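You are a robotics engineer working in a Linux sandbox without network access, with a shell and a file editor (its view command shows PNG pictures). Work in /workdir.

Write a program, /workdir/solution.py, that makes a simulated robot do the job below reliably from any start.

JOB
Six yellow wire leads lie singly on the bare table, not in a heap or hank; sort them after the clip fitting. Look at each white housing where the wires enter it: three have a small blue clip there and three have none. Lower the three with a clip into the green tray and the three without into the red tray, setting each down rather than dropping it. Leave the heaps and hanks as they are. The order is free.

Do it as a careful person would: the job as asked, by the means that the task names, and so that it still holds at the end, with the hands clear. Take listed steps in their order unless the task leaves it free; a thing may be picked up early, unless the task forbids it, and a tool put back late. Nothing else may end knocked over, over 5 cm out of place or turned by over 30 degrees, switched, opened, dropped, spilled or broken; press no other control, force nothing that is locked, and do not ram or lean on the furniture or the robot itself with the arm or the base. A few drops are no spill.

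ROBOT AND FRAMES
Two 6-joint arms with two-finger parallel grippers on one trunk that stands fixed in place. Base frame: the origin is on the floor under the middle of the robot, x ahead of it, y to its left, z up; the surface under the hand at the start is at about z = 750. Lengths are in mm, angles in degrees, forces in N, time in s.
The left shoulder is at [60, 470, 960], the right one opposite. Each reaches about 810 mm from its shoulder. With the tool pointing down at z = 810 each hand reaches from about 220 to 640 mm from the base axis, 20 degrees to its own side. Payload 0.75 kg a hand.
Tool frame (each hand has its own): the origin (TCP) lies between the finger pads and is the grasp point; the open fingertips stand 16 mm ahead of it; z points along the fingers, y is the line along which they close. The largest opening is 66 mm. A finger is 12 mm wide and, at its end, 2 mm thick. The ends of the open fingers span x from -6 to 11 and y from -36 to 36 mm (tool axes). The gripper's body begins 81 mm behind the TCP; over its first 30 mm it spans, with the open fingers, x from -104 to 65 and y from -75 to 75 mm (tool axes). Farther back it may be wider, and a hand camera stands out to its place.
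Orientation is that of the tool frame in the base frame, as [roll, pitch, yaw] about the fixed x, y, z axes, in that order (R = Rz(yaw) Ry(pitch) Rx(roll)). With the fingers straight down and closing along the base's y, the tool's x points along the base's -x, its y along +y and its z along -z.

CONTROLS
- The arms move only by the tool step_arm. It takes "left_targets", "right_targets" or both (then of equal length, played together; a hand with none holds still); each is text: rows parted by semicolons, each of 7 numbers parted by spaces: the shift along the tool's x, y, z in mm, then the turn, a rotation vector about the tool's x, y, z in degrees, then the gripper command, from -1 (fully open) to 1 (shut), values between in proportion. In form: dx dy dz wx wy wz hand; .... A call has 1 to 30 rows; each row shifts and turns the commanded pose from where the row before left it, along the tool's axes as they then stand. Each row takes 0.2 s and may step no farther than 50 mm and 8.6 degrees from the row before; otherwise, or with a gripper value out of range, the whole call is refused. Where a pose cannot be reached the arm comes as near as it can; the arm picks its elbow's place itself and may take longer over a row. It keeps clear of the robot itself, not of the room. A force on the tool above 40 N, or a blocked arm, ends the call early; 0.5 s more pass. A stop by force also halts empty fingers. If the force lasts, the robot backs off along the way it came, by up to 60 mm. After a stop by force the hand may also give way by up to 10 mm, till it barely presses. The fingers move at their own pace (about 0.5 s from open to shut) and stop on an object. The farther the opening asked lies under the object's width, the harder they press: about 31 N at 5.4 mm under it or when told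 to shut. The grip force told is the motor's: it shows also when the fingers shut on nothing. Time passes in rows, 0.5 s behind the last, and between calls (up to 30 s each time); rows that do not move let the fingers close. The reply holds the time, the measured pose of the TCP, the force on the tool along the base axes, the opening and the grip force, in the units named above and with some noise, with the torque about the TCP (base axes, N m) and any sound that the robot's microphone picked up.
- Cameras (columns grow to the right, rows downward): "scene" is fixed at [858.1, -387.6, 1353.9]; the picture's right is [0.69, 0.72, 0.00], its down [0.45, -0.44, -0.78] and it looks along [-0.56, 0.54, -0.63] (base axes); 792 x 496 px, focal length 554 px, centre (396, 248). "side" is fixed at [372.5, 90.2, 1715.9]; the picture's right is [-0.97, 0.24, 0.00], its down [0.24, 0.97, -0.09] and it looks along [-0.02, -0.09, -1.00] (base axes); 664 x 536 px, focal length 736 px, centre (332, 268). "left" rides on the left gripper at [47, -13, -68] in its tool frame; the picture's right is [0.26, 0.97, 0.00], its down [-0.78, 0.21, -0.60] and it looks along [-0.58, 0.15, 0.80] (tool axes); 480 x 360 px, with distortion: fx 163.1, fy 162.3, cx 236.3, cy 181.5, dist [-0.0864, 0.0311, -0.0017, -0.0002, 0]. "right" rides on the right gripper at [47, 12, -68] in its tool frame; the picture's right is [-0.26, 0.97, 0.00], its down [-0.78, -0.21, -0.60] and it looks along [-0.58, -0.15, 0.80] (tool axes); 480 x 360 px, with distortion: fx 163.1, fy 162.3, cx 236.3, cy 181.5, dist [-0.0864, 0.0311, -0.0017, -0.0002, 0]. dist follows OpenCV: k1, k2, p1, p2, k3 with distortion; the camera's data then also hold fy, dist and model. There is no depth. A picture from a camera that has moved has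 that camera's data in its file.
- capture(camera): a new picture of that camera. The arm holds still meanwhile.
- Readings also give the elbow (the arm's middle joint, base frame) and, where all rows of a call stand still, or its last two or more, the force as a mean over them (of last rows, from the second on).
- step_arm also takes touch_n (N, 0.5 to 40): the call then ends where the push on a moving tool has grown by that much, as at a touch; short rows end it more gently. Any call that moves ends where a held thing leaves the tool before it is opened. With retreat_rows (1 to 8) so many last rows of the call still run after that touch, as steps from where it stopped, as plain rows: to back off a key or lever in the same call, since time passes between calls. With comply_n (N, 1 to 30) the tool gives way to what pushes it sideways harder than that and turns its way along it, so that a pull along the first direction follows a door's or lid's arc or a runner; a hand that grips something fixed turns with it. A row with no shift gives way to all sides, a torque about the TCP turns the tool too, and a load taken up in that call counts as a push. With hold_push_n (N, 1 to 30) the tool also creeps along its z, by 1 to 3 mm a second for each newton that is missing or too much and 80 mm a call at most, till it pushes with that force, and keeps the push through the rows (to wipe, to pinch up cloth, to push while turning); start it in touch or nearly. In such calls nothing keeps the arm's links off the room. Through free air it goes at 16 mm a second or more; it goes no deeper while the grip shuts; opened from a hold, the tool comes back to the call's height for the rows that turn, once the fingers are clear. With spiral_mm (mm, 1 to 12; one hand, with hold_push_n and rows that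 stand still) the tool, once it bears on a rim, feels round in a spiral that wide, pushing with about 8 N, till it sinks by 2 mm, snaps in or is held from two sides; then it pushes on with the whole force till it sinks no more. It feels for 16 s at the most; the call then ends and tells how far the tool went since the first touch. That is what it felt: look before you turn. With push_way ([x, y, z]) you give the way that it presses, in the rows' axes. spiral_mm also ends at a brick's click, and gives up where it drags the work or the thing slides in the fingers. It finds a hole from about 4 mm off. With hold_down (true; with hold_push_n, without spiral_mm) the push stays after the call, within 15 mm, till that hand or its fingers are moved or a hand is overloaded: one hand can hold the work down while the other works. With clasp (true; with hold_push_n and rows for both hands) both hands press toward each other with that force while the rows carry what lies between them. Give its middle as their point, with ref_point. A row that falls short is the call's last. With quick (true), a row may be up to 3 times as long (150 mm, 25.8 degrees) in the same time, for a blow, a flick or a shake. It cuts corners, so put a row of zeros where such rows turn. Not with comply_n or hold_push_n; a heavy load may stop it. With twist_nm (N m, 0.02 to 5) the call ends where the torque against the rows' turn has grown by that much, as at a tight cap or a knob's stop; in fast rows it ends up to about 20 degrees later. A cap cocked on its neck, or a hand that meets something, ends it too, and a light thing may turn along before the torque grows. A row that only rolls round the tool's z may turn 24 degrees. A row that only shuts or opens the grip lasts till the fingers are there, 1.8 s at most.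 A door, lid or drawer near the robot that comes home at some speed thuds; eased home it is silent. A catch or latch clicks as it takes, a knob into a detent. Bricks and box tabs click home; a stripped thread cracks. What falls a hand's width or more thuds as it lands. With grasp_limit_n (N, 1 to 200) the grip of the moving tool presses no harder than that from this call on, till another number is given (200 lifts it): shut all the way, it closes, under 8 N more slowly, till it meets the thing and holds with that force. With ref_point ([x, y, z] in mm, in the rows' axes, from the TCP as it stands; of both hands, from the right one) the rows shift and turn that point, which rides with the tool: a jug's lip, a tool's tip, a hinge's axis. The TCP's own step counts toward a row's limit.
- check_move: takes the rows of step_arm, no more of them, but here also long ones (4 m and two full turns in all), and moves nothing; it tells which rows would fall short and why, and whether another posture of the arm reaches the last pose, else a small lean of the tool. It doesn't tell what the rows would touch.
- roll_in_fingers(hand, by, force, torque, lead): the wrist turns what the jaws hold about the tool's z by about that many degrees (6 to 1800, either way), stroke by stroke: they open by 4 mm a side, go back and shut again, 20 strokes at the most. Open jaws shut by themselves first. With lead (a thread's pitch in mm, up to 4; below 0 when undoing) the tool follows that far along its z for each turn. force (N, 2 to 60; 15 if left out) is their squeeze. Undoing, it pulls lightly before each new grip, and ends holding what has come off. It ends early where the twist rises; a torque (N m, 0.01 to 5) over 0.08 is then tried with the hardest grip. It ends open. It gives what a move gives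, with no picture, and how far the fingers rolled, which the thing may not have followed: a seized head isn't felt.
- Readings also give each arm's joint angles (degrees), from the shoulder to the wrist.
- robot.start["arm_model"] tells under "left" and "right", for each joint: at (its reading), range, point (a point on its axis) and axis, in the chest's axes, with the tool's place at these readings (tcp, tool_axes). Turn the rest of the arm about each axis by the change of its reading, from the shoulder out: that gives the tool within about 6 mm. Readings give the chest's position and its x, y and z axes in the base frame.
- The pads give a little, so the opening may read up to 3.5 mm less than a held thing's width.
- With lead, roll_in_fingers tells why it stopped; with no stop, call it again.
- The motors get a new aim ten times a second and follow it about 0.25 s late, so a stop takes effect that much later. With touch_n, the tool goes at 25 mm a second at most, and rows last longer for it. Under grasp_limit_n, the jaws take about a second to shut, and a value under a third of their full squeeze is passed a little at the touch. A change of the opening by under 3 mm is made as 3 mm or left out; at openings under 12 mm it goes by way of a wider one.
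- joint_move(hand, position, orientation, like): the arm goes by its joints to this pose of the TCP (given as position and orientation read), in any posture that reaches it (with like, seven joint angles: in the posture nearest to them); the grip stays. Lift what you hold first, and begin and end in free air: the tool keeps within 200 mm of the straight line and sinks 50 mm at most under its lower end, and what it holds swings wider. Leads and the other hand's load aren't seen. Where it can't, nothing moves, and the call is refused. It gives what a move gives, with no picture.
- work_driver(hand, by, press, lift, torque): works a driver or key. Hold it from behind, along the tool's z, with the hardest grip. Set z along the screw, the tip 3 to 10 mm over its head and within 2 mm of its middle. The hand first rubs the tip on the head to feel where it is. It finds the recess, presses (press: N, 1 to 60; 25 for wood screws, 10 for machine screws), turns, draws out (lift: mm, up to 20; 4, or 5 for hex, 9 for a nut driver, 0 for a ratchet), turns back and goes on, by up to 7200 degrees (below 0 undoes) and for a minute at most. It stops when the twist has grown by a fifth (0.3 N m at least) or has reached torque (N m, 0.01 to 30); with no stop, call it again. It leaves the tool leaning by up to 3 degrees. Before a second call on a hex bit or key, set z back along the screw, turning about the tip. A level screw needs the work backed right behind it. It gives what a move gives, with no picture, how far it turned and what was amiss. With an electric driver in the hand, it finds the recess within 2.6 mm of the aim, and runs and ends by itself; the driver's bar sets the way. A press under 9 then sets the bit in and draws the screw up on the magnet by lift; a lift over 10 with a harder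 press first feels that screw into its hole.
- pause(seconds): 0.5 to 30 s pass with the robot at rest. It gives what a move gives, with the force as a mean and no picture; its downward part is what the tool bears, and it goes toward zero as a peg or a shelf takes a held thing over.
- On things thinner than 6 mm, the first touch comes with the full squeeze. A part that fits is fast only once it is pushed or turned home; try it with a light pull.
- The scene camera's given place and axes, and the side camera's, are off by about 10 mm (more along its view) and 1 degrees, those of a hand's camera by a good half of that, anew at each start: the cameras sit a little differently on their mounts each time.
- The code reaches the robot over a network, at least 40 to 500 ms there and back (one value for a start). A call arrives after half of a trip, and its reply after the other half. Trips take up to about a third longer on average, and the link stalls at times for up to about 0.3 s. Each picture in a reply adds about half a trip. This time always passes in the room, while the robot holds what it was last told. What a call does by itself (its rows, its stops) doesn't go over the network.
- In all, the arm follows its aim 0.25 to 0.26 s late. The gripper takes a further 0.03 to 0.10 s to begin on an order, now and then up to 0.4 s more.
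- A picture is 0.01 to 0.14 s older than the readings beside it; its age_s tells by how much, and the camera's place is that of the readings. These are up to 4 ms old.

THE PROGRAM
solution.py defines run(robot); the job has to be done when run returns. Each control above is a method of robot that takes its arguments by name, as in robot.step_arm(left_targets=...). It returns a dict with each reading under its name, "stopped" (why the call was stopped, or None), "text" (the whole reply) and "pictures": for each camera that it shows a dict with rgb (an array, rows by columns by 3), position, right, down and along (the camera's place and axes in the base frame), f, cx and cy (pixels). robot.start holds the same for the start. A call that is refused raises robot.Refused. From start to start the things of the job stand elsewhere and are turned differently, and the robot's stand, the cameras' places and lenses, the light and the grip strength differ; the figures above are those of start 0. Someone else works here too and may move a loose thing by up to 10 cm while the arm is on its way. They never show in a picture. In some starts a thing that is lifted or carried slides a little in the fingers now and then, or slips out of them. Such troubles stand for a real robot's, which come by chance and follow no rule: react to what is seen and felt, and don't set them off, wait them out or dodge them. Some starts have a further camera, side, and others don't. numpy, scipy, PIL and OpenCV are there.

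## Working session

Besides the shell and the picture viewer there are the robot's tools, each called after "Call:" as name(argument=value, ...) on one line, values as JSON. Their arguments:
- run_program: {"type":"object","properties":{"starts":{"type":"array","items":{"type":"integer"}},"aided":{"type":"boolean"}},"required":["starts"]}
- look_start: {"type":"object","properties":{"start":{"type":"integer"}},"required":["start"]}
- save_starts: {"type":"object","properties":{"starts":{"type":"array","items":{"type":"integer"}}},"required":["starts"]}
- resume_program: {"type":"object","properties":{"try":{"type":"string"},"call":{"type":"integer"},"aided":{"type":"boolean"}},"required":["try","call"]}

Start 0 reads:
clock: 0.0
left_position: [301.8, 186.6, 1079.2]
left_orientation: [179.4, -0.4, 179.9]
left_contact_force: [0.5, -0.3, 0.5]
left_ft_torque: [0.07, -0.02, -0.02]
left_grip_width: 66.1
left_finger_force: 0.1
left_joint angles: [49.6, 3.2, 0.0, 82.5, 0.0, 95.1, 49.5]
left_elbow: [109.1, 411.9, 1256.0]
right_position: [327.3, -134.5, 1051.4]
right_orientation: [-179.4, -0.4, -180.0]
right_contact_force: [0.0, -0.8, 0.3]
right_ft_torque: [-0.02, 0.01, 0.03]
right_grip_width: 66.1
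right_finger_force: 0.1
right_joint angles: [51.5, 14.3, 0.0, 72.8, 0.0, 93.7, 51.4]
right_elbow: [142.0, -367.1, 1236.0]
chest position: [0.0, -0.0, 960.0]
chest axes: [[1.0, -0.0002, 0.0], [0.0002, 1.0, 0.0], [0.0, 0.0, 1.0]]
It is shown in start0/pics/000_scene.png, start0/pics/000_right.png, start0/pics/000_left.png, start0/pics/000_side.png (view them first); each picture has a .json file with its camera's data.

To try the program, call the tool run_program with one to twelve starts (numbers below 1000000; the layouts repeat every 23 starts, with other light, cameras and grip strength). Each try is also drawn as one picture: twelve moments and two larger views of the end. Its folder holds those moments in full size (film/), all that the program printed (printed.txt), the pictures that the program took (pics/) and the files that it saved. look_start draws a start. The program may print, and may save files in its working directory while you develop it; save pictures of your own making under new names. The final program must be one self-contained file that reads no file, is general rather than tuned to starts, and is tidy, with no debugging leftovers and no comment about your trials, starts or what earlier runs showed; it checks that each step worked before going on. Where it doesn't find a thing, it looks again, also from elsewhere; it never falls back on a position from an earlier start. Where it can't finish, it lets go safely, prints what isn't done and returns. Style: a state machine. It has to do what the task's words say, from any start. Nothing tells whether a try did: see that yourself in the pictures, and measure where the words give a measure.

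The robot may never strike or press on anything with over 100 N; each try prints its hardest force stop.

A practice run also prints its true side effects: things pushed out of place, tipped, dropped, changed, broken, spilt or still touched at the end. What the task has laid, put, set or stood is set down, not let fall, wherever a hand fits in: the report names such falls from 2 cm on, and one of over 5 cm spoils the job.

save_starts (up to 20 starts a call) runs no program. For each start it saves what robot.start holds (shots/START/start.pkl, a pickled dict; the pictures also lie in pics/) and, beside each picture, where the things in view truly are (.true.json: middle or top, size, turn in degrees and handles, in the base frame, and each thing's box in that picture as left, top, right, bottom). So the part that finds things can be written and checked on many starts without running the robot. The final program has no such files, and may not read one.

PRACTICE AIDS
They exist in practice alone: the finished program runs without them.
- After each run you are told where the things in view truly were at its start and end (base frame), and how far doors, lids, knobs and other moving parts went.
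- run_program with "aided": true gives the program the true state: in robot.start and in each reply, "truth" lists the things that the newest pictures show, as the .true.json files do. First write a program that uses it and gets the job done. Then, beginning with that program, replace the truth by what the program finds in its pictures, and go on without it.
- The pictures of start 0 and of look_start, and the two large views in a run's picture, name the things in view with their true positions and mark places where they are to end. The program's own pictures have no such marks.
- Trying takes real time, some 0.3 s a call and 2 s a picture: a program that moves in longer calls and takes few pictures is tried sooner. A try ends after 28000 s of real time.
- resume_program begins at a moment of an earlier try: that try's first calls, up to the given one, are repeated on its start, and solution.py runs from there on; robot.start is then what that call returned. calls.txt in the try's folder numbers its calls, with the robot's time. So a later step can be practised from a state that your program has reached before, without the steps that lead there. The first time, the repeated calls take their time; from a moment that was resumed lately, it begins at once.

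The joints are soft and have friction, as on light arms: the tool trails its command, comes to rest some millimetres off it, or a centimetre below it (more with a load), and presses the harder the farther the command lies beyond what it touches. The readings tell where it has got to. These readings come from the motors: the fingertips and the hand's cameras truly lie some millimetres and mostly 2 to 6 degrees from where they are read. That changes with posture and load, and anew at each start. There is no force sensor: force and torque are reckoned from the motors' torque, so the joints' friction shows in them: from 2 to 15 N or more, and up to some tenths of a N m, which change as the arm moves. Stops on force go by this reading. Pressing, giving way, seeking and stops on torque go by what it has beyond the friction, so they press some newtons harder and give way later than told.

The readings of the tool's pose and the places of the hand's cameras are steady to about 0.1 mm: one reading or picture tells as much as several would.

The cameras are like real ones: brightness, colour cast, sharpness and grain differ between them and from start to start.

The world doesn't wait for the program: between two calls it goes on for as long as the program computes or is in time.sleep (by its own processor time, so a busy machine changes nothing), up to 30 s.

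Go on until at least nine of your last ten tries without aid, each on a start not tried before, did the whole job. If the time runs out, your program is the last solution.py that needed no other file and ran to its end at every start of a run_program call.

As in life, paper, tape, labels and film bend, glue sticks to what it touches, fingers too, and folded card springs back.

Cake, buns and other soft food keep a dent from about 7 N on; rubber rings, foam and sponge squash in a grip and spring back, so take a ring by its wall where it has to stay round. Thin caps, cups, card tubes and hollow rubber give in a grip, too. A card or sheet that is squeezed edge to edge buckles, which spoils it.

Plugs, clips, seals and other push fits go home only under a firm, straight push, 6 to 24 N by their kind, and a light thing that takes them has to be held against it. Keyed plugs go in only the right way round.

```bash
cd /workdir && ls -laR . | head -50 && cat start0/pics/*.json && nproc && free -g && python3 -c "import cv2,scipy,numpy;print(cv2.__version__,scipy.__version__,numpy.__version__)"; pip list 2>/dev/null
```

```text
.:
total 16
drwxr-xr-x  4 agent agent 4096 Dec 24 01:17 .
drwxr-xr-x 22 root  root  4096 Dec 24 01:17 ..
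drwxr-xr-x  2 agent agent 4096 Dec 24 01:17 pics
drwxr-xr-x  3 agent agent 4096 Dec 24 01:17 start0

./pics:
total 8
drwxr-xr-x 2 agent agent 4096 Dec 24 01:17 .
drwxr-xr-x 4 agent agent 4096 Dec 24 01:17 ..

./start0:
total 12
drwxr-xr-x 3 agent agent 4096 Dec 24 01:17 .
drwxr-xr-x 4 agent agent 4096 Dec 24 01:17 ..
drwxr-xr-x 2 agent agent 4096 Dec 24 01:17 pics

./start0/pics:
total 1616
drwxr-xr-x 2 agent agent   4096 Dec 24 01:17 .
drwxr-xr-x 3 agent agent   4096 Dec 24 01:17 ..
-rw-r--r-- 1 agent agent    276 Jan  1  1970 000_left.json
-rw-r--r-- 1 agent agent 252498 Jan  1  1970 000_left.png
-rw-r--r-- 1 agent agent    278 Jan  1  1970 000_right.json
-rw-r--r-- 1 agent agent 233234 Jan  1  1970 000_right.png
-rw-r--r-- 1 agent agent    195 Jan  1  1970 000_scene.json
-rw-r--r-- 1 agent agent 567493 Jan  1  1970 000_scene.png
-rw-r--r-- 1 agent agent    193 Jan  1  1970 000_side.json
-rw-r--r-- 1 agent agent 570056 Jan  1  1970 000_side.png
{"position": [255.6, 172.9, 1147.3], "right": [-0.2535, 0.9673, 0.0131], "down": [0.7805, 0.1965, 0.5935], "along": [0.5716, 0.1607, -0.8047], "f": 163.1, "cx": 236.3, "cy": 181.5, "fy": 162.3, "dist": [-0.0864, 0.0311, -0.0017, -0.0002, 0], "model": "radial", "age_s": 0.105}{"position": [280.1, -120.6, 1119.4], "right": [0.2572, 0.9664, -0.0105], "down": [0.7795, -0.201, 0.5933], "along": [0.5712, -0.1608, -0.8049], "f": 163.1, "cx": 236.3, "cy": 181.5, "fy": 162.3, "dist": [-0.0864, 0.0311, -0.0017, -0.0002, 0], "model": "radial", "age_s": 0.111}{"position": [858.1, -387.6, 1353.9], "right": [0.693, 0.7209, 0.0], "down": [0.4527, -0.4352, -0.7783], "along": [-0.5611, 0.5394, -0.6279], "f": 553.9, "cx": 396.0, "cy": 248.0, "age_s": 0.108}{"position": [372.5, 90.2, 1715.9], "right": [-0.9709, 0.2393, 0.0], "down": [0.2384, 0.9671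, -0.0892], "along": [-0.0213, -0.0866, -0.996], "f": 736.3, "cx": 332.0, "cy": 268.0, "age_s": 0.12}2
               total        used        free      shared  buff/cache   available
Mem:               3           0           3           0           0           3
Swap:              0           0           0
4.12.0 1.16.1 2.3.5
```

View /workdir/start0/pics/000_scene.png

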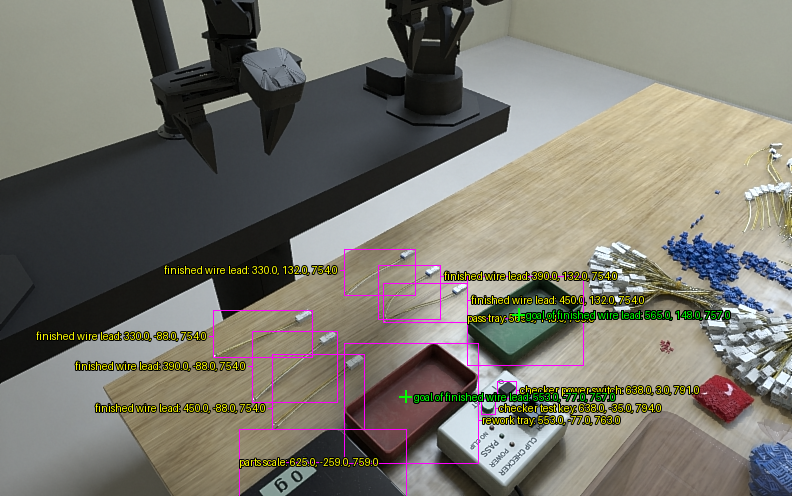

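View /workdir/start0/pics/000_side.png

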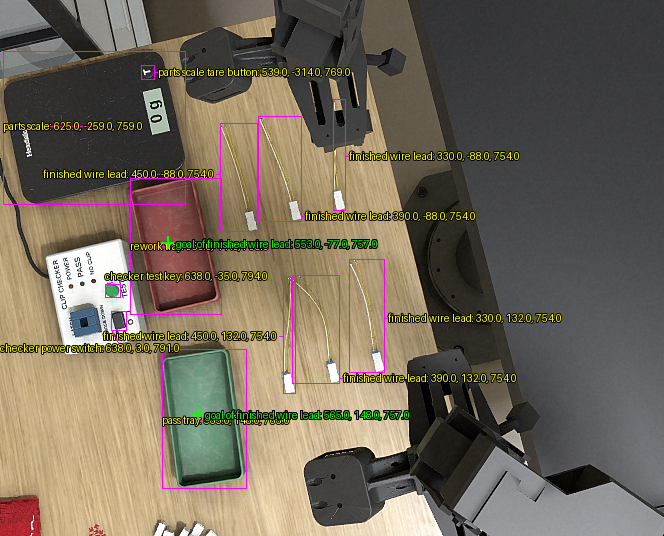

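View /workdir/start0/pics/000_left.png

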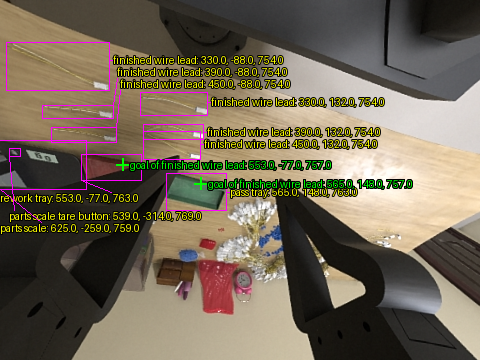

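View /workdir/start0/pics/000_right.png

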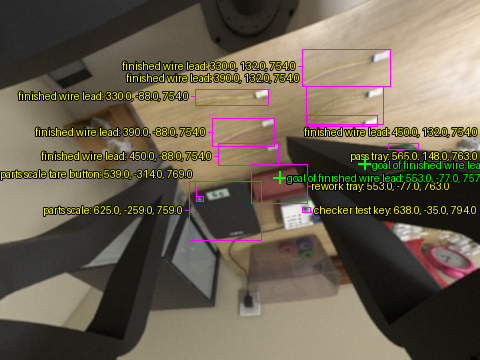

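Call:
save_starts(starts=[0,1,2,3,4,5,6,7,8,9,10,11])

```text
shots/0: start.pkl, pics/000_scene.true.json, pics/000_right.true.json, pics/000_left.true.json, pics/000_side.true.json
shots/1: start.pkl, pics/000_scene.true.json, pics/000_right.true.json, pics/000_left.true.json, pics/000_side.true.json
shots/2: start.pkl, pics/000_scene.true.json, pics/000_right.true.json, pics/000_left.true.json, pics/000_side.true.json
shots/3: start.pkl, pics/000_scene.true.json, pics/000_right.true.json, pics/000_left.true.json, pics/000_side.true.json
shots/4: start.pkl, pics/000_scene.true.json, pics/000_right.true.json, pics/000_left.true.json, pics/000_side.true.json
shots/5: start.pkl, pics/000_scene.true.json, pics/000_right.true.json, pics/000_left.true.json, pics/000_side.true.json
shots/6: start.pkl, pics/000_scene.true.json, pics/000_right.true.json, pics/000_left.true.json, pics/000_side.true.json
shots/7: start.pkl, pics/000_scene.true.json, pics/000_right.true.json, pics/000_left.true.json, pics/000_side.true.json
shots/8: start.pkl, pics/000_scene.true.json, pics/000_right.true.json, pics/000_left.true.json, pics/000_side.true.json
shots/9: start.pkl, pics/000_scene.true.json, pics/000_right.true.json, pics/000_left.true.json, pics/000_side.true.json
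shots/10: start.pkl, pics/000_scene.true.json, pics/000_right.true.json, pics/000_left.true.json, pics/000_side.true.json
shots/11: start.pkl, pics/000_scene.true.json, pics/000_right.true.json, pics/000_left.true.json, pics/000_side.true.json
```

```bash
cd /workdir && ls -la shots/0 shots/0/pics && cat shots/0/pics/000_side.true.json && python3 -c "
import pickle,pprint
s=pickle.load(open('shots/0/start.pkl','rb'))
for k,v in s.items():
    if k=='pictures':
        for c,p in v.items():
            print(c,{a:(b if a!='rgb' else b.shape) for a,b in p.items()})
    else: print(k,':',v)
"
```

```text
shots/0:
total 3224
drwxr-xr-x  3 agent agent    4096 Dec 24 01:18 .
drwxr-xr-x 14 agent agent    4096 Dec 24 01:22 ..
drwxr-xr-x  2 agent agent    4096 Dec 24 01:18 pics
-rw-r--r--  1 agent agent 3288277 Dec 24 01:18 start.pkl

shots/0/pics:
total 1584
drwxr-xr-x 2 agent agent   4096 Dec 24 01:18 .
drwxr-xr-x 3 agent agent   4096 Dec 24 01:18 ..
-rw-r--r-- 1 agent agent    276 Jan  1  1970 000_left.json
-rw-r--r-- 1 agent agent 240206 Jan  1  1970 000_left.png
-rw-r--r-- 1 agent agent   2123 Jan  1  1970 000_left.true.json
-rw-r--r-- 1 agent agent    278 Jan  1  1970 000_right.json
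-rw-r--r-- 1 agent agent 219856 Jan  1  1970 000_right.png
-rw-r--r-- 1 agent agent   2161 Jan  1  1970 000_right.true.json
-rw-r--r-- 1 agent agent    195 Jan  1  1970 000_scene.json
-rw-r--r-- 1 agent agent 556436 Jan  1  1970 000_scene.png
-rw-r--r-- 1 agent agent   2165 Jan  1  1970 000_scene.true.json
-rw-r--r-- 1 agent agent    193 Jan  1  1970 000_side.json
-rw-r--r-- 1 agent agent 560559 Jan  1  1970 000_side.png
-rw-r--r-- 1 agent agent   2188 Jan  1  1970 000_side.true.json
{"time_s": 0.0, "things": [{"name": "finished wire lead", "centre": [450.0, 132.0, 754.0], "size": [11.0, 8.0, 24.0], "yaw": 0.0, "tilt": 90, "foot_top_z": [750.0, 758.0], "box": [283, 277, 295, 393]}, {"name": "pass tray", "centre": [565.0, 148.0, 763.0], "size": [166.0, 85.0, 26.0], "yaw": -95.0, "tilt": 0, "foot_top_z": [750.0, 776.0], "box": [162, 349, 246, 488]}, {"name": "finished wire lead", "centre": [450.0, -88.0, 754.0], "size": [11.0, 8.0, 24.0], "yaw": 0.0, "tilt": 90, "foot_top_z": [750.0, 758.0], "box": [220, 123, 257, 231]}, {"name": "rework tray", "centre": [553.0, -77.0, 763.0], "size": [166.0, 85.0, 26.0], "yaw": -90.0, "tilt": 0, "foot_top_z": [750.0, 776.0], "box": [130, 178, 221, 314]}, {"name": "finished wire lead", "centre": [390.0, 132.0, 754.0], "size": [11.0, 8.0, 24.0], "yaw": 0.0, "tilt": 90, "foot_top_z": [750.0, 758.0], "box": [292, 275, 339, 383]}, {"name": "finished wire lead", "centre": [390.0, -88.0, 754.0], "size": [11.0, 8.0, 24.0], "yaw": 0.0, "tilt": 90, "foot_top_z": [750.0, 758.0], "box": [258, 116, 301, 221]}, {"name": "finished wire lead", "centre": [330.0, 132.0, 754.0], "size": [11.0, 8.0, 24.0], "yaw": 0.0, "tilt": 90, "foot_top_z": [750.0, 758.0], "box": [349, 259, 384, 372]}, {"name": "finished wire lead", "centre": [330.0, -88.0, 754.0], "size":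 [11.0, 8.0, 24.0], "yaw": 0.0, "tilt": 89, "foot_top_z": [750.0, 758.0], "box": [333, 99, 345, 210]}, {"name": "parts scale tare button", "centre": [539.0, -314.0, 769.0], "handles": [[539.0, -314.0, 771.0]], "moves": "slides", "axis": [0.0, 0.0, -1.0], "now": -0.0, "shut_open": [0.0, 2.0], "box": [141, 65, 154, 79]}, {"name": "checker test key", "centre": [638.0, -35.0, 794.0], "moves": "slides", "axis": [0.0, 0.0, -1.0], "now": -0.0, "shut_open": [0.0, 3.0], "box": [105, 284, 120, 297]}, {"name": "checker power switch", "centre": [638.0, 3.0, 791.0], "moves": "turns", "axis": [1.0, 0.0, 0.0], "pivot": [638.0, 3.0, 790.0], "now": -12.0, "shut_open": [-12.0, 12.0], "box": [111, 311, 126, 330]}, {"name": "parts scale", "centre": [625.0, -259.0, 759.0], "size": [170.0, 220.0, 18.0], "yaw": -90.0, "tilt": 0, "foot_top_z": [750.0, 768.0], "box": [3, 51, 185, 204]}]}stopped : None
text : clock: 0.0
left_position: [301.8, 186.6, 1079.2]
left_orientation: [179.4, -0.4, 179.9]
left_contact_force: [0.5, -0.3, 0.5]
left_ft_torque: [0.07, -0.02, -0.02]
left_grip_width: 66.1
left_finger_force: 0.1
left_joint angles: [49.6, 3.2, 0.0, 82.5, 0.0, 95.1, 49.5]
left_elbow: [109.1, 411.9, 1256.0]
right_position: [327.3, -134.5, 1051.4]
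right_orientation: [-179.4, -0.4, -180.0]
right_contact_force: [0.0, -0.8, 0.3]
right_ft_torque: [-0.02, 0.01, 0.03]
right_grip_width: 66.1
right_finger_force: 0.1
right_joint angles: [51.5, 14.3, 0.0, 72.8, 0.0, 93.7, 51.4]
right_elbow: [142.0, -367.1, 1236.0]
chest position: [0.0, -0.0, 960.0]
chest axes: [[1.0, -0.0002, 0.0], [0.0002, 1.0, 0.0], [0.0, 0.0, 1.0]]
clock : 0.0
left_position : [301.8, 186.6, 1079.2]
left_orientation : [179.4, -0.4, 179.9]
left_contact_force : [0.5, -0.3, 0.5]
left_ft_torque : [0.07, -0.02, -0.02]
left_grip_width : 66.1
left_finger_force : 0.1
left_joint angles : [49.6, 3.2, 0.0, 82.5, 0.0, 95.1, 49.5]
left_elbow : [109.1, 411.9, 1256.0]
right_position : [327.3, -134.5, 1051.4]
right_orientation : [-179.4, -0.4, -180.0]
right_contact_force : [0.0, -0.8, 0.3]
right_ft_torque : [-0.02, 0.01, 0.03]
right_grip_width : 66.1
right_finger_force : 0.1
right_joint angles : [51.5, 14.3, 0.0, 72.8, 0.0, 93.7, 51.4]
right_elbow : [142.0, -367.1, 1236.0]
chest position : [0.0, -0.0, 960.0]
chest axes : [[1.0, -0.0002, 0.0], [0.0002, 1.0, 0.0], [0.0, 0.0, 1.0]]
scene {'position': array([ 858.1, -387.6, 1353.9]), 'right': array([0.693 , 0.7209, 0.    ]), 'down': array([ 0.4527, -0.4352, -0.7783]), 'along': array([-0.5611,  0.5394, -0.6279]), 'f': 553.9, 'cx': 396.0, 'cy': 248.0, 'age_s': 0.108, 'rgb': (496, 792, 3)}
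right {'position': array([ 280.1, -120.6, 1119.4]), 'right': array([ 0.2572,  0.9664, -0.0105]), 'down': array([ 0.7795, -0.201 ,  0.5933]), 'along': array([ 0.5712, -0.1608, -0.8049]), 'f': 163.1, 'cx': 236.3, 'cy': 181.5, 'fy': 162.3, 'dist': array([-0.0864,  0.0311, -0.0017, -0.0002,  0.    ]), 'model': 'radial', 'age_s': 0.111, 'rgb': (360, 480, 3)}
left {'position': array([ 255.6,  172.9, 1147.3]), 'right': array([-0.2535,  0.9673,  0.0131]), 'down': array([0.7805, 0.1965, 0.5935]), 'along': array([ 0.5716,  0.1607, -0.8047]), 'f': 163.1, 'cx': 236.3, 'cy': 181.5, 'fy': 162.3, 'dist': array([-0.0864,  0.0311, -0.0017, -0.0002,  0.    ]), 'model': 'radial', 'age_s': 0.105, 'rgb': (360, 480, 3)}
side {'position': array([ 372.5,   90.2, 1715.9]), 'right': array([-0.9709,  0.2393,  0.    ]), 'down': array([ 0.2384,  0.9671, -0.0892]), 'along': array([-0.0213, -0.0866, -0.996 ]), 'f': 736.3, 'cx': 332.0, 'cy': 268.0, 'age_s': 0.12, 'rgb': (536, 664, 3)}
arm_model : {'left': {'at': [49.59, 3.17, 0.0, 82.48, -0.03, 95.12, 49.49], 'range': [[-175.0, 175.0], [-104.0, 70.0], [0.0, 0.0], [2.0, 178.0], [-175.0, 175.0], [-105.0, 126.0], [-175.0, 175.0]], 'point': [[60.0, 470.0, -48.0], [60.0, 470.0, 0.0], [60.0, 470.0, 0.0], [109.3, 412.1, 296.2], [238.6, 260.3, 311.4], [303.2, 184.3, 319.0], [302.4, 185.5, 214.2]], 'axis': [[0.0, 0.0, -1.0], [0.7614, 0.6483, 0.0], [0.0, 0.0, 0.0], [0.7614, 0.6483, 0.0], [-0.6465, 0.7592, -0.0758], [0.7613, 0.6483, 0.0005], [0.0084, -0.0107, 0.9999]], 'slides': [False, False, False, False, False, False, False], 'tcp': [301.6, 186.5, 119.2], 'tool_axes': [[-1.0, 0.0008, 0.0076], [0.0009, 0.9999, 0.0107], [-0.0076, 0.0107, -0.9999]]}, 'right': {'at': [51.46, 14.32, 0.0, 72.76, 0.0, 93.65, 51.4], 'range': [[-175.0, 175.0], [-104.0, 70.0], [0.0, 0.0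], [2.0, 178.0], [-175.0, 175.0], [-105.0, 126.0], [-175.0, 175.0]], 'point': [[60.0, -470.0, -48.1], [60.0, -470.0, 0.0], [60.0, -470.0, 0.0], [142.2, -366.8, 275.9], [266.6, -210.6, 286.1], [328.9, -132.5, 291.2], [328.0, -133.5, 186.5]], 'axis': [[0.0, 0.0, 1.0], [-0.7822, 0.623, 0.0], [0.0, 0.0, 0.0], [-0.7822, 0.623, 0.0], [0.6222, 0.7812, 0.0509], [-0.7822, 0.623, 0.0], [-0.008, -0.0101, -0.9999]], 'slides': [False, False, False, False, False, False, False], 'tcp': [327.3, -134.5, 91.5], 'tool_axes': [[-1.0, -0.0003, 0.0072], [-0.0004, 0.9999, -0.0101], [-0.0072, -0.0101, -0.9999]]}}
```

```bash
cd /workdir && mkdir -p v && cat > mont.py <<'E'
import cv2,sys,numpy as np
def mont(ims,cols,out=None,scale=1):
    ims=[cv2.imread(i) if isinstance(i,str) else i for i in ims]
    ims=[i for i in ims if i is not None]
    if scale!=1: ims=[cv2.resize(i,None,fx=scale,fy=scale,interpolation=cv2.INTER_CUBIC if scale>1 else cv2.INTER_AREA) for i in ims]
    h=max(i.shape[0] for i in ims);w=max(i.shape[1] for i in ims)
    rows=(len(ims)+cols-1)//cols
    M=np.zeros((rows*h,cols*w,3),np.uint8)
    for k,i in enumerate(ims):
        M[k//cols*h:k//cols*h+i.shape[0],k%cols*w:k%cols*w+i.shape[1]]=i
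    if out: cv2.imwrite(out,M)
    return M
if __name__=='__main__':
    mont(sys.argv[4:],int(sys.argv[2]),sys.argv[1],float(sys.argv[3]))
E
python3 mont.py v/a.png 2 1 shots/{0,1,2,3,4,5}/pics/000_scene.png
python3 mont.py v/b.png 2 1 shots/{6,7,8,9,10,11}/pics/000_scene.png
python3 - <<'E'
import json,pickle,glob
for s in range(12):
    T={}
    for f in glob.glob(f'shots/{s}/pics/*.true.json'):
        for t in json.load(open(f))['things']:
            T[(t['name'],tuple(t['centre']))]=t
    st=pickle.load(open(f'shots/{s}/start.pkl','rb'))
    print(s,list(st['pictures']),st['left_position'],st['right_position'],st['chest position'],st['pictures']['scene']['position'],st['pictures']['scene']['f'],st['pictures'].get('side',{}).get('position'))
    for k in sorted(T):
        if 'lead' in k[0] or 'tray' in k[0] or k[0]=='parts scale' or 'key' in k[0]: print('   ',k,T[k].get('yaw'),T[k].get('size'),T[k].get('tilt'))
E
```

```text
0 ['scene', 'right', 'left', 'side'] [301.8, 186.6, 1079.2] [327.3, -134.5, 1051.4] [0.0, -0.0, 960.0] [ 858.1 -387.6 1353.9] 553.9 [ 372.5   90.2 1715.9]
    ('checker test key', (638.0, -35.0, 794.0)) None None None
    ('finished wire lead', (330.0, -88.0, 754.0)) 0.0 [11.0, 8.0, 24.0] 89
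    ('finished wire lead', (330.0, 132.0, 754.0)) 0.0 [11.0, 8.0, 24.0] 90
    ('finished wire lead', (390.0, -88.0, 754.0)) 0.0 [11.0, 8.0, 24.0] 90
    ('finished wire lead', (390.0, 132.0, 754.0)) 0.0 [11.0, 8.0, 24.0] 90
    ('finished wire lead', (450.0, -88.0, 754.0)) 0.0 [11.0, 8.0, 24.0] 90
    ('finished wire lead', (450.0, 132.0, 754.0)) 0.0 [11.0, 8.0, 24.0] 90
    ('parts scale', (625.0, -259.0, 759.0)) -90.0 [170.0, 220.0, 18.0] 0
    ('pass tray', (565.0, 148.0, 763.0)) -95.0 [166.0, 85.0, 26.0] 0
    ('rework tray', (553.0, -77.0, 763.0)) -90.0 [166.0, 85.0, 26.0] 0
1 ['scene', 'right', 'left', 'side'] [260.3, 128.4, 1089.2] [279.0, -79.6, 1076.1] [-0.1, -0.3, 959.8] [ 251.3 -628.2 1323.4] 680.7 [ 567.1 -232.5 1986.6]
    ('checker test key', (588.0, -35.0, 794.0)) None None None
    ('finished wire lead', (280.0, -88.0, 754.0)) 0.0 [11.0, 8.0, 24.0] 89
    ('finished wire lead', (280.0, 132.0, 754.0)) 0.0 [11.0, 8.0, 24.0] 90
    ('finished wire lead', (340.0, -88.0, 754.0)) 0.0 [11.0, 8.0, 24.0] 90
    ('finished wire lead', (340.0, 132.0, 754.0)) 0.0 [11.0, 8.0, 24.0] 90
    ('finished wire lead', (400.0, -88.0, 754.0)) 0.0 [11.0, 8.0, 24.0] 90
    ('finished wire lead', (400.0, 132.0, 754.0)) 0.0 [11.0, 8.0, 24.0] 90
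    ('pass tray', (518.0, 126.0, 763.0)) 34.0 [166.0, 85.0, 26.0] 0
    ('rework tray', (475.0, -72.0, 763.0)) 83.0 [166.0, 85.0, 26.0] 0
2 ['scene', 'right', 'left', 'side'] [322.9, 144.7, 1008.0] [383.2, -167.3, 990.0] [-0.0, 0.0, 960.0] [ -75.6 -378.8 1486.5] 619.8 [ 551.1   60.  1693.6]
    ('banded lead hank', (611.0, 292.0, 769.0)) -90.0 [156.0, 219.0, 38.0] 0
    ('checker test key', (588.0, -85.0, 794.0)) None None None
    ('finished wire lead', (280.0, -138.0, 754.0)) 0.0 [11.0, 8.0, 24.0] 89
    ('finished wire lead', (280.0, 82.0, 754.0)) 0.0 [11.0, 8.0, 24.0] 90
    ('finished wire lead', (340.0, -138.0, 754.0)) 0.0 [11.0, 8.0, 24.0] 90
    ('finished wire lead', (340.0, 82.0, 754.0)) 0.0 [11.0, 8.0, 24.0] 90
    ('finished wire lead', (400.0, -138.0, 754.0)) 0.0 [11.0, 8.0, 24.0] 90
    ('finished wire lead', (400.0, 82.0, 754.0)) 0.0 [11.0, 8.0, 24.0] 90
    ('flexible wire lead', (575.0, 260.0, 783.0)) 122.0 [11.0, 8.0, 24.0] 93
    ('flexible wire lead', (601.0, 260.0, 775.0)) 135.0 [11.0, 8.0, 24.0] 89
    ('parts scale', (575.0, -309.0, 759.0)) -90.0 [170.0, 220.0, 18.0] 0
    ('pass tray', (584.0, 100.0, 763.0)) -134.0 [166.0, 85.0, 26.0] 0
    ('rework tray', (503.0, -127.0, 763.0)) -90.0 [166.0, 85.0, 26.0] 0
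3 ['scene', 'right', 'left', 'side'] [316.1, 159.8, 1061.7] [269.1, -107.5, 1076.4] [0.0, 0.1, 960.3] [ 522.   498.5 1503.3] 647.9 [ 574.8   83.3 2017.1]
    ('banded lead hank', (611.0, 342.0, 769.0)) -90.0 [156.0, 219.0, 38.0] 0
    ('checker test key', (588.0, -35.0, 794.0)) None None None
    ('finished wire lead', (280.0, -88.0, 754.0)) 0.0 [11.0, 8.0, 24.0] 89
    ('finished wire lead', (280.0, 132.0, 754.0)) 0.0 [11.0, 8.0, 24.0] 90
    ('finished wire lead', (340.0, -88.0, 754.0)) 0.0 [11.0, 8.0, 24.0] 90
    ('finished wire lead', (340.0, 132.0, 754.0)) 0.0 [11.0, 8.0, 24.0] 90
    ('finished wire lead', (400.0, -88.0, 754.0)) 0.0 [11.0, 8.0, 24.0] 90
    ('finished wire lead', (400.0, 132.0, 754.0)) 0.0 [11.0, 8.0, 24.0] 90
    ('flexible wire lead', (575.0, 310.0, 783.0)) 122.0 [11.0, 8.0, 24.0] 93
    ('flexible wire lead', (601.0, 310.0, 775.0)) 135.0 [11.0, 8.0, 24.0] 89
    ('pass tray', (518.0, 139.0, 763.0)) -148.0 [166.0, 85.0, 26.0] 0
    ('rework tray', (503.0, -77.0, 763.0)) -90.0 [166.0, 85.0, 26.0] 0
4 ['scene', 'right', 'left', 'side'] [324.6, 142.0, 1024.2] [280.5, -75.5, 1080.9] [0.1, 0.1, 960.2] [ 737.3  277.1 1497.2] 537.6 [ 173.7   51.1 1696.2]
    ('banded lead hank', (561.0, 342.0, 769.0)) -90.0 [156.0, 219.0, 38.0] 0
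    ('checker test key', (538.0, -35.0, 794.0)) None None None
    ('finished wire lead', (230.0, -88.0, 754.0)) 0.0 [11.0, 8.0, 24.0] 89
    ('finished wire lead', (230.0, 132.0, 754.0)) 0.0 [11.0, 8.0, 24.0] 90
    ('finished wire lead', (290.0, -88.0, 754.0)) 0.0 [11.0, 8.0, 24.0] 90
    ('finished wire lead', (290.0, 132.0, 754.0)) 0.0 [11.0, 8.0, 24.0] 90
    ('finished wire lead', (350.0, -88.0, 754.0)) 0.0 [11.0, 8.0, 24.0] 90
    ('finished wire lead', (350.0, 132.0, 754.0)) 0.0 [11.0, 8.0, 24.0] 90
    ('flexible wire lead', (525.0, 310.0, 783.0)) 122.0 [11.0, 8.0, 24.0] 93
    ('flexible wire lead', (551.0, 310.0, 775.0)) 135.0 [11.0, 8.0, 24.0] 89
    ('parts scale', (525.0, -259.0, 759.0)) -90.0 [170.0, 220.0, 18.0] 0
    ('pass tray', (481.0, 141.0, 763.0)) 169.0 [166.0, 85.0, 26.0] 0
    ('rework tray', (420.0, -61.0, 763.0)) -97.0 [166.0, 85.0, 26.0] 0
5 ['scene', 'right', 'left', 'side'] [314.6, 163.6, 1049.4] [284.3, -59.2, 1084.2] [-0.2, -0.2, 960.0] [ 852.9 -298.4 1437. ] 634.9 [ 708.7  377.  1960. ]
    ('checker test key', (638.0, 15.0, 794.0)) None None None
    ('finished wire lead', (330.0, -38.0, 754.0)) 0.0 [11.0, 8.0, 24.0] 89
    ('finished wire lead', (330.0, 182.0, 754.0)) 0.0 [11.0, 8.0, 24.0] 90
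    ('finished wire lead', (390.0, -38.0, 754.0)) 0.0 [11.0, 8.0, 24.0] 90
    ('finished wire lead', (390.0, 182.0, 754.0)) 0.0 [11.0, 8.0, 24.0] 90
    ('finished wire lead', (450.0, -38.0, 754.0)) 0.0 [11.0, 8.0, 24.0] 90
    ('finished wire lead', (450.0, 182.0, 754.0)) 0.0 [11.0, 8.0, 24.0] 90
    ('pass tray', (598.0, 155.0, 763.0)) 177.0 [166.0, 85.0, 26.0] 0
    ('rework tray', (538.0, -4.0, 763.0)) -87.0 [166.0, 85.0, 26.0] 0
6 ['scene', 'right', 'left', 'side'] [364.6, 206.2, 1051.1] [331.9, -123.1, 996.7] [-0.1, -0.1, 960.1] [-116.   479.  1364.7] 681.4 [ 530.4   92.5 1662.6]
    ('checker test key', (588.0, -35.0, 794.0)) None None None
    ('finished wire lead', (280.0, -88.0, 754.0)) 0.0 [11.0, 8.0, 24.0] 89
    ('finished wire lead', (280.0, 132.0, 754.0)) 0.0 [11.0, 8.0, 24.0] 90
    ('finished wire lead', (340.0, -88.0, 754.0)) 0.0 [11.0, 8.0, 24.0] 90
    ('finished wire lead', (340.0, 132.0, 754.0)) 0.0 [11.0, 8.0, 24.0] 90
    ('finished wire lead', (400.0, -88.0, 754.0)) 0.0 [11.0, 8.0, 24.0] 90
    ('finished wire lead', (400.0, 132.0, 754.0)) 0.0 [11.0, 8.0, 24.0] 90
    ('flexible wire lead', (575.0, 310.0, 783.0)) 122.0 [11.0, 8.0, 24.0] 93
    ('parts scale', (575.0, -259.0, 759.0)) -90.0 [170.0, 220.0, 18.0] 0
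    ('pass tray', (518.0, 125.0, 763.0)) 171.0 [166.0, 85.0, 26.0] 0
    ('rework tray', (503.0, -77.0, 763.0)) -90.0 [166.0, 85.0, 26.0] 0
7 ['scene', 'right', 'left', 'side'] [326.7, 136.1, 996.0] [341.3, -94.2, 1036.1] [0.2, -0.1, 960.0] [ 899.   244.9 1448.5] 561.0 [ 740.6 -191.9 1962.1]
    ('banded lead hank', (661.0, 342.0, 769.0)) -90.0 [156.0, 219.0, 38.0] 0
    ('checker test key', (638.0, -35.0, 794.0)) None None None
    ('finished wire lead', (330.0, -88.0, 754.0)) 0.0 [11.0, 8.0, 24.0] 89
    ('finished wire lead', (330.0, 132.0, 754.0)) 0.0 [11.0, 8.0, 24.0] 90
    ('finished wire lead', (390.0, -88.0, 754.0)) 0.0 [11.0, 8.0, 24.0] 90
    ('finished wire lead', (390.0, 132.0, 754.0)) 0.0 [11.0, 8.0, 24.0] 90
    ('finished wire lead', (450.0, -88.0, 754.0)) 0.0 [11.0, 8.0, 24.0] 90
    ('finished wire lead', (450.0, 132.0, 754.0)) 0.0 [11.0, 8.0, 24.0] 90
    ('flexible wire lead', (625.0, 310.0, 783.0)) 122.0 [11.0, 8.0, 24.0] 93
    ('flexible wire lead', (651.0, 310.0, 775.0)) 135.0 [11.0, 8.0, 24.0] 89
    ('parts scale', (625.0, -259.0, 759.0)) -90.0 [170.0, 220.0, 18.0] 0
    ('pass tray', (581.0, 134.0, 763.0)) -47.0 [166.0, 85.0, 26.0] 0
    ('rework tray', (553.0, -77.0, 763.0)) -90.0 [166.0, 85.0, 26.0] 0
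8 ['scene', 'right', 'left', 'side'] [362.4, 208.6, 984.5] [277.2, -85.7, 1081.9] [-0.0, 0.1, 960.1] [ 818.1   40.4 1559.9] 654.7 [ 439.2   33.1 2067.7]
    ('banded lead hank', (661.0, 342.0, 769.0)) -90.0 [156.0, 219.0, 38.0] 0
    ('checker test key', (638.0, -35.0, 794.0)) None None None
    ('finished wire lead', (330.0, -88.0, 754.0)) 0.0 [11.0, 8.0, 24.0] 89
    ('finished wire lead', (330.0, 132.0, 754.0)) 0.0 [11.0, 8.0, 24.0] 90
    ('finished wire lead', (390.0, -88.0, 754.0)) 0.0 [11.0, 8.0, 24.0] 90
    ('finished wire lead', (390.0, 132.0, 754.0)) 0.0 [11.0, 8.0, 24.0] 90
    ('finished wire lead', (450.0, -88.0, 754.0)) 0.0 [11.0, 8.0, 24.0] 90
    ('finished wire lead', (450.0, 132.0, 754.0)) 0.0 [11.0, 8.0, 24.0] 90
    ('flexible wire lead', (625.0, 310.0, 783.0)) 122.0 [11.0, 8.0, 24.0] 93
    ('flexible wire lead', (651.0, 310.0, 775.0)) 135.0 [11.0, 8.0, 24.0] 89
    ('pass tray', (524.0, 136.0, 763.0)) -81.0 [166.0, 85.0, 26.0] 0
    ('rework tray', (553.0, -77.0, 763.0)) -90.0 [166.0, 85.0, 26.0] 0
9 ['scene', 'right', 'left', 'side'] [402.7, 264.5, 1038.8] [279.9, -76.3, 1056.1] [0.3, -0.0, 959.8] [ 752.7 -300.7 1498.8] 642.8 [ 292.6  253.6 2057.5]
    ('banded lead hank', (611.0, 342.0, 769.0)) -90.0 [156.0, 219.0, 38.0] 0
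    ('finished wire lead', (280.0, -88.0, 754.0)) 0.0 [11.0, 8.0, 24.0] 89
    ('finished wire lead', (280.0, 132.0, 754.0)) 0.0 [11.0, 8.0, 24.0] 90
    ('finished wire lead', (340.0, -88.0, 754.0)) 0.0 [11.0, 8.0, 24.0] 90
    ('finished wire lead', (340.0, 132.0, 754.0)) 0.0 [11.0, 8.0, 24.0] 90
    ('finished wire lead', (400.0, -88.0, 754.0)) 0.0 [11.0, 8.0, 24.0] 90
    ('finished wire lead', (400.0, 132.0, 754.0)) 0.0 [11.0, 8.0, 24.0] 90
    ('flexible wire lead', (575.0, 310.0, 783.0)) 122.0 [11.0, 8.0, 24.0] 93
    ('flexible wire lead', (601.0, 310.0, 775.0)) 135.0 [11.0, 8.0, 24.0] 89
    ('pass tray', (549.0, 163.0, 763.0)) -35.0 [166.0, 85.0, 26.0] 0
    ('rework tray', (484.0, -48.0, 763.0)) -86.0 [166.0, 85.0, 26.0] 0
10 ['scene', 'right', 'left', 'side'] [336.4, 110.9, 1042.0] [329.1, -130.4, 1032.5] [-0.1, -0.1, 959.9] [ 267.4  636.4 1375.1] 681.4 [ 625.     3.5 1646.9]
    ('banded lead hank', (611.0, 292.0, 769.0)) -90.0 [156.0, 219.0, 38.0] 0
    ('checker test key', (588.0, -85.0, 794.0)) None None None
    ('finished wire lead', (280.0, -138.0, 754.0)) 0.0 [11.0, 8.0, 24.0] 89
    ('finished wire lead', (280.0, 82.0, 754.0)) 0.0 [11.0, 8.0, 24.0] 90
    ('finished wire lead', (340.0, -138.0, 754.0)) 0.0 [11.0, 8.0, 24.0] 90
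    ('finished wire lead', (340.0, 82.0, 754.0)) 0.0 [11.0, 8.0, 24.0] 90
    ('finished wire lead', (400.0, -138.0, 754.0)) 0.0 [11.0, 8.0, 24.0] 90
    ('finished wire lead', (400.0, 82.0, 754.0)) 0.0 [11.0, 8.0, 24.0] 90
    ('flexible wire lead', (575.0, 260.0, 783.0)) 122.0 [11.0, 8.0, 24.0] 93
    ('flexible wire lead', (601.0, 260.0, 775.0)) 135.0 [11.0, 8.0, 24.0] 89
    ('parts scale', (575.0, -309.0, 759.0)) -90.0 [170.0, 220.0, 18.0] 0
    ('pass tray', (517.0, 106.0, 763.0)) -63.0 [166.0, 85.0, 26.0] 0
    ('rework tray', (503.0, -127.0, 763.0)) -90.0 [166.0, 85.0, 26.0] 0
11 ['scene', 'right', 'left', 'side'] [272.7, 98.4, 1065.8] [266.6, -113.5, 1083.4] [0.1, 0.1, 959.9] [ 430.7  572.6 1436.1] 681.4 [ 411.3 -254.9 1673.5]
    ('banded lead hank', (561.0, 292.0, 769.0)) -90.0 [156.0, 219.0, 38.0] 0
    ('checker test key', (538.0, -85.0, 794.0)) None None None
    ('finished wire lead', (230.0, -138.0, 754.0)) 0.0 [11.0, 8.0, 24.0] 89
    ('finished wire lead', (230.0, 82.0, 754.0)) 0.0 [11.0, 8.0, 24.0] 90
    ('finished wire lead', (290.0, -138.0, 754.0)) 0.0 [11.0, 8.0, 24.0] 90
    ('finished wire lead', (290.0, 82.0, 754.0)) 0.0 [11.0, 8.0, 24.0] 90
    ('finished wire lead', (350.0, -138.0, 754.0)) 0.0 [11.0, 8.0, 24.0] 90
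    ('finished wire lead', (350.0, 82.0, 754.0)) 0.0 [11.0, 8.0, 24.0] 90
    ('flexible wire lead', (525.0, 260.0, 783.0)) 122.0 [11.0, 8.0, 24.0] 93
    ('flexible wire lead', (551.0, 260.0, 775.0)) 135.0 [11.0, 8.0, 24.0] 89
    ('pass tray', (503.0, 130.0, 763.0)) 2.0 [166.0, 85.0, 26.0] 0
    ('rework tray', (453.0, -127.0, 763.0)) -90.0 [166.0, 85.0, 26.0] 0
```

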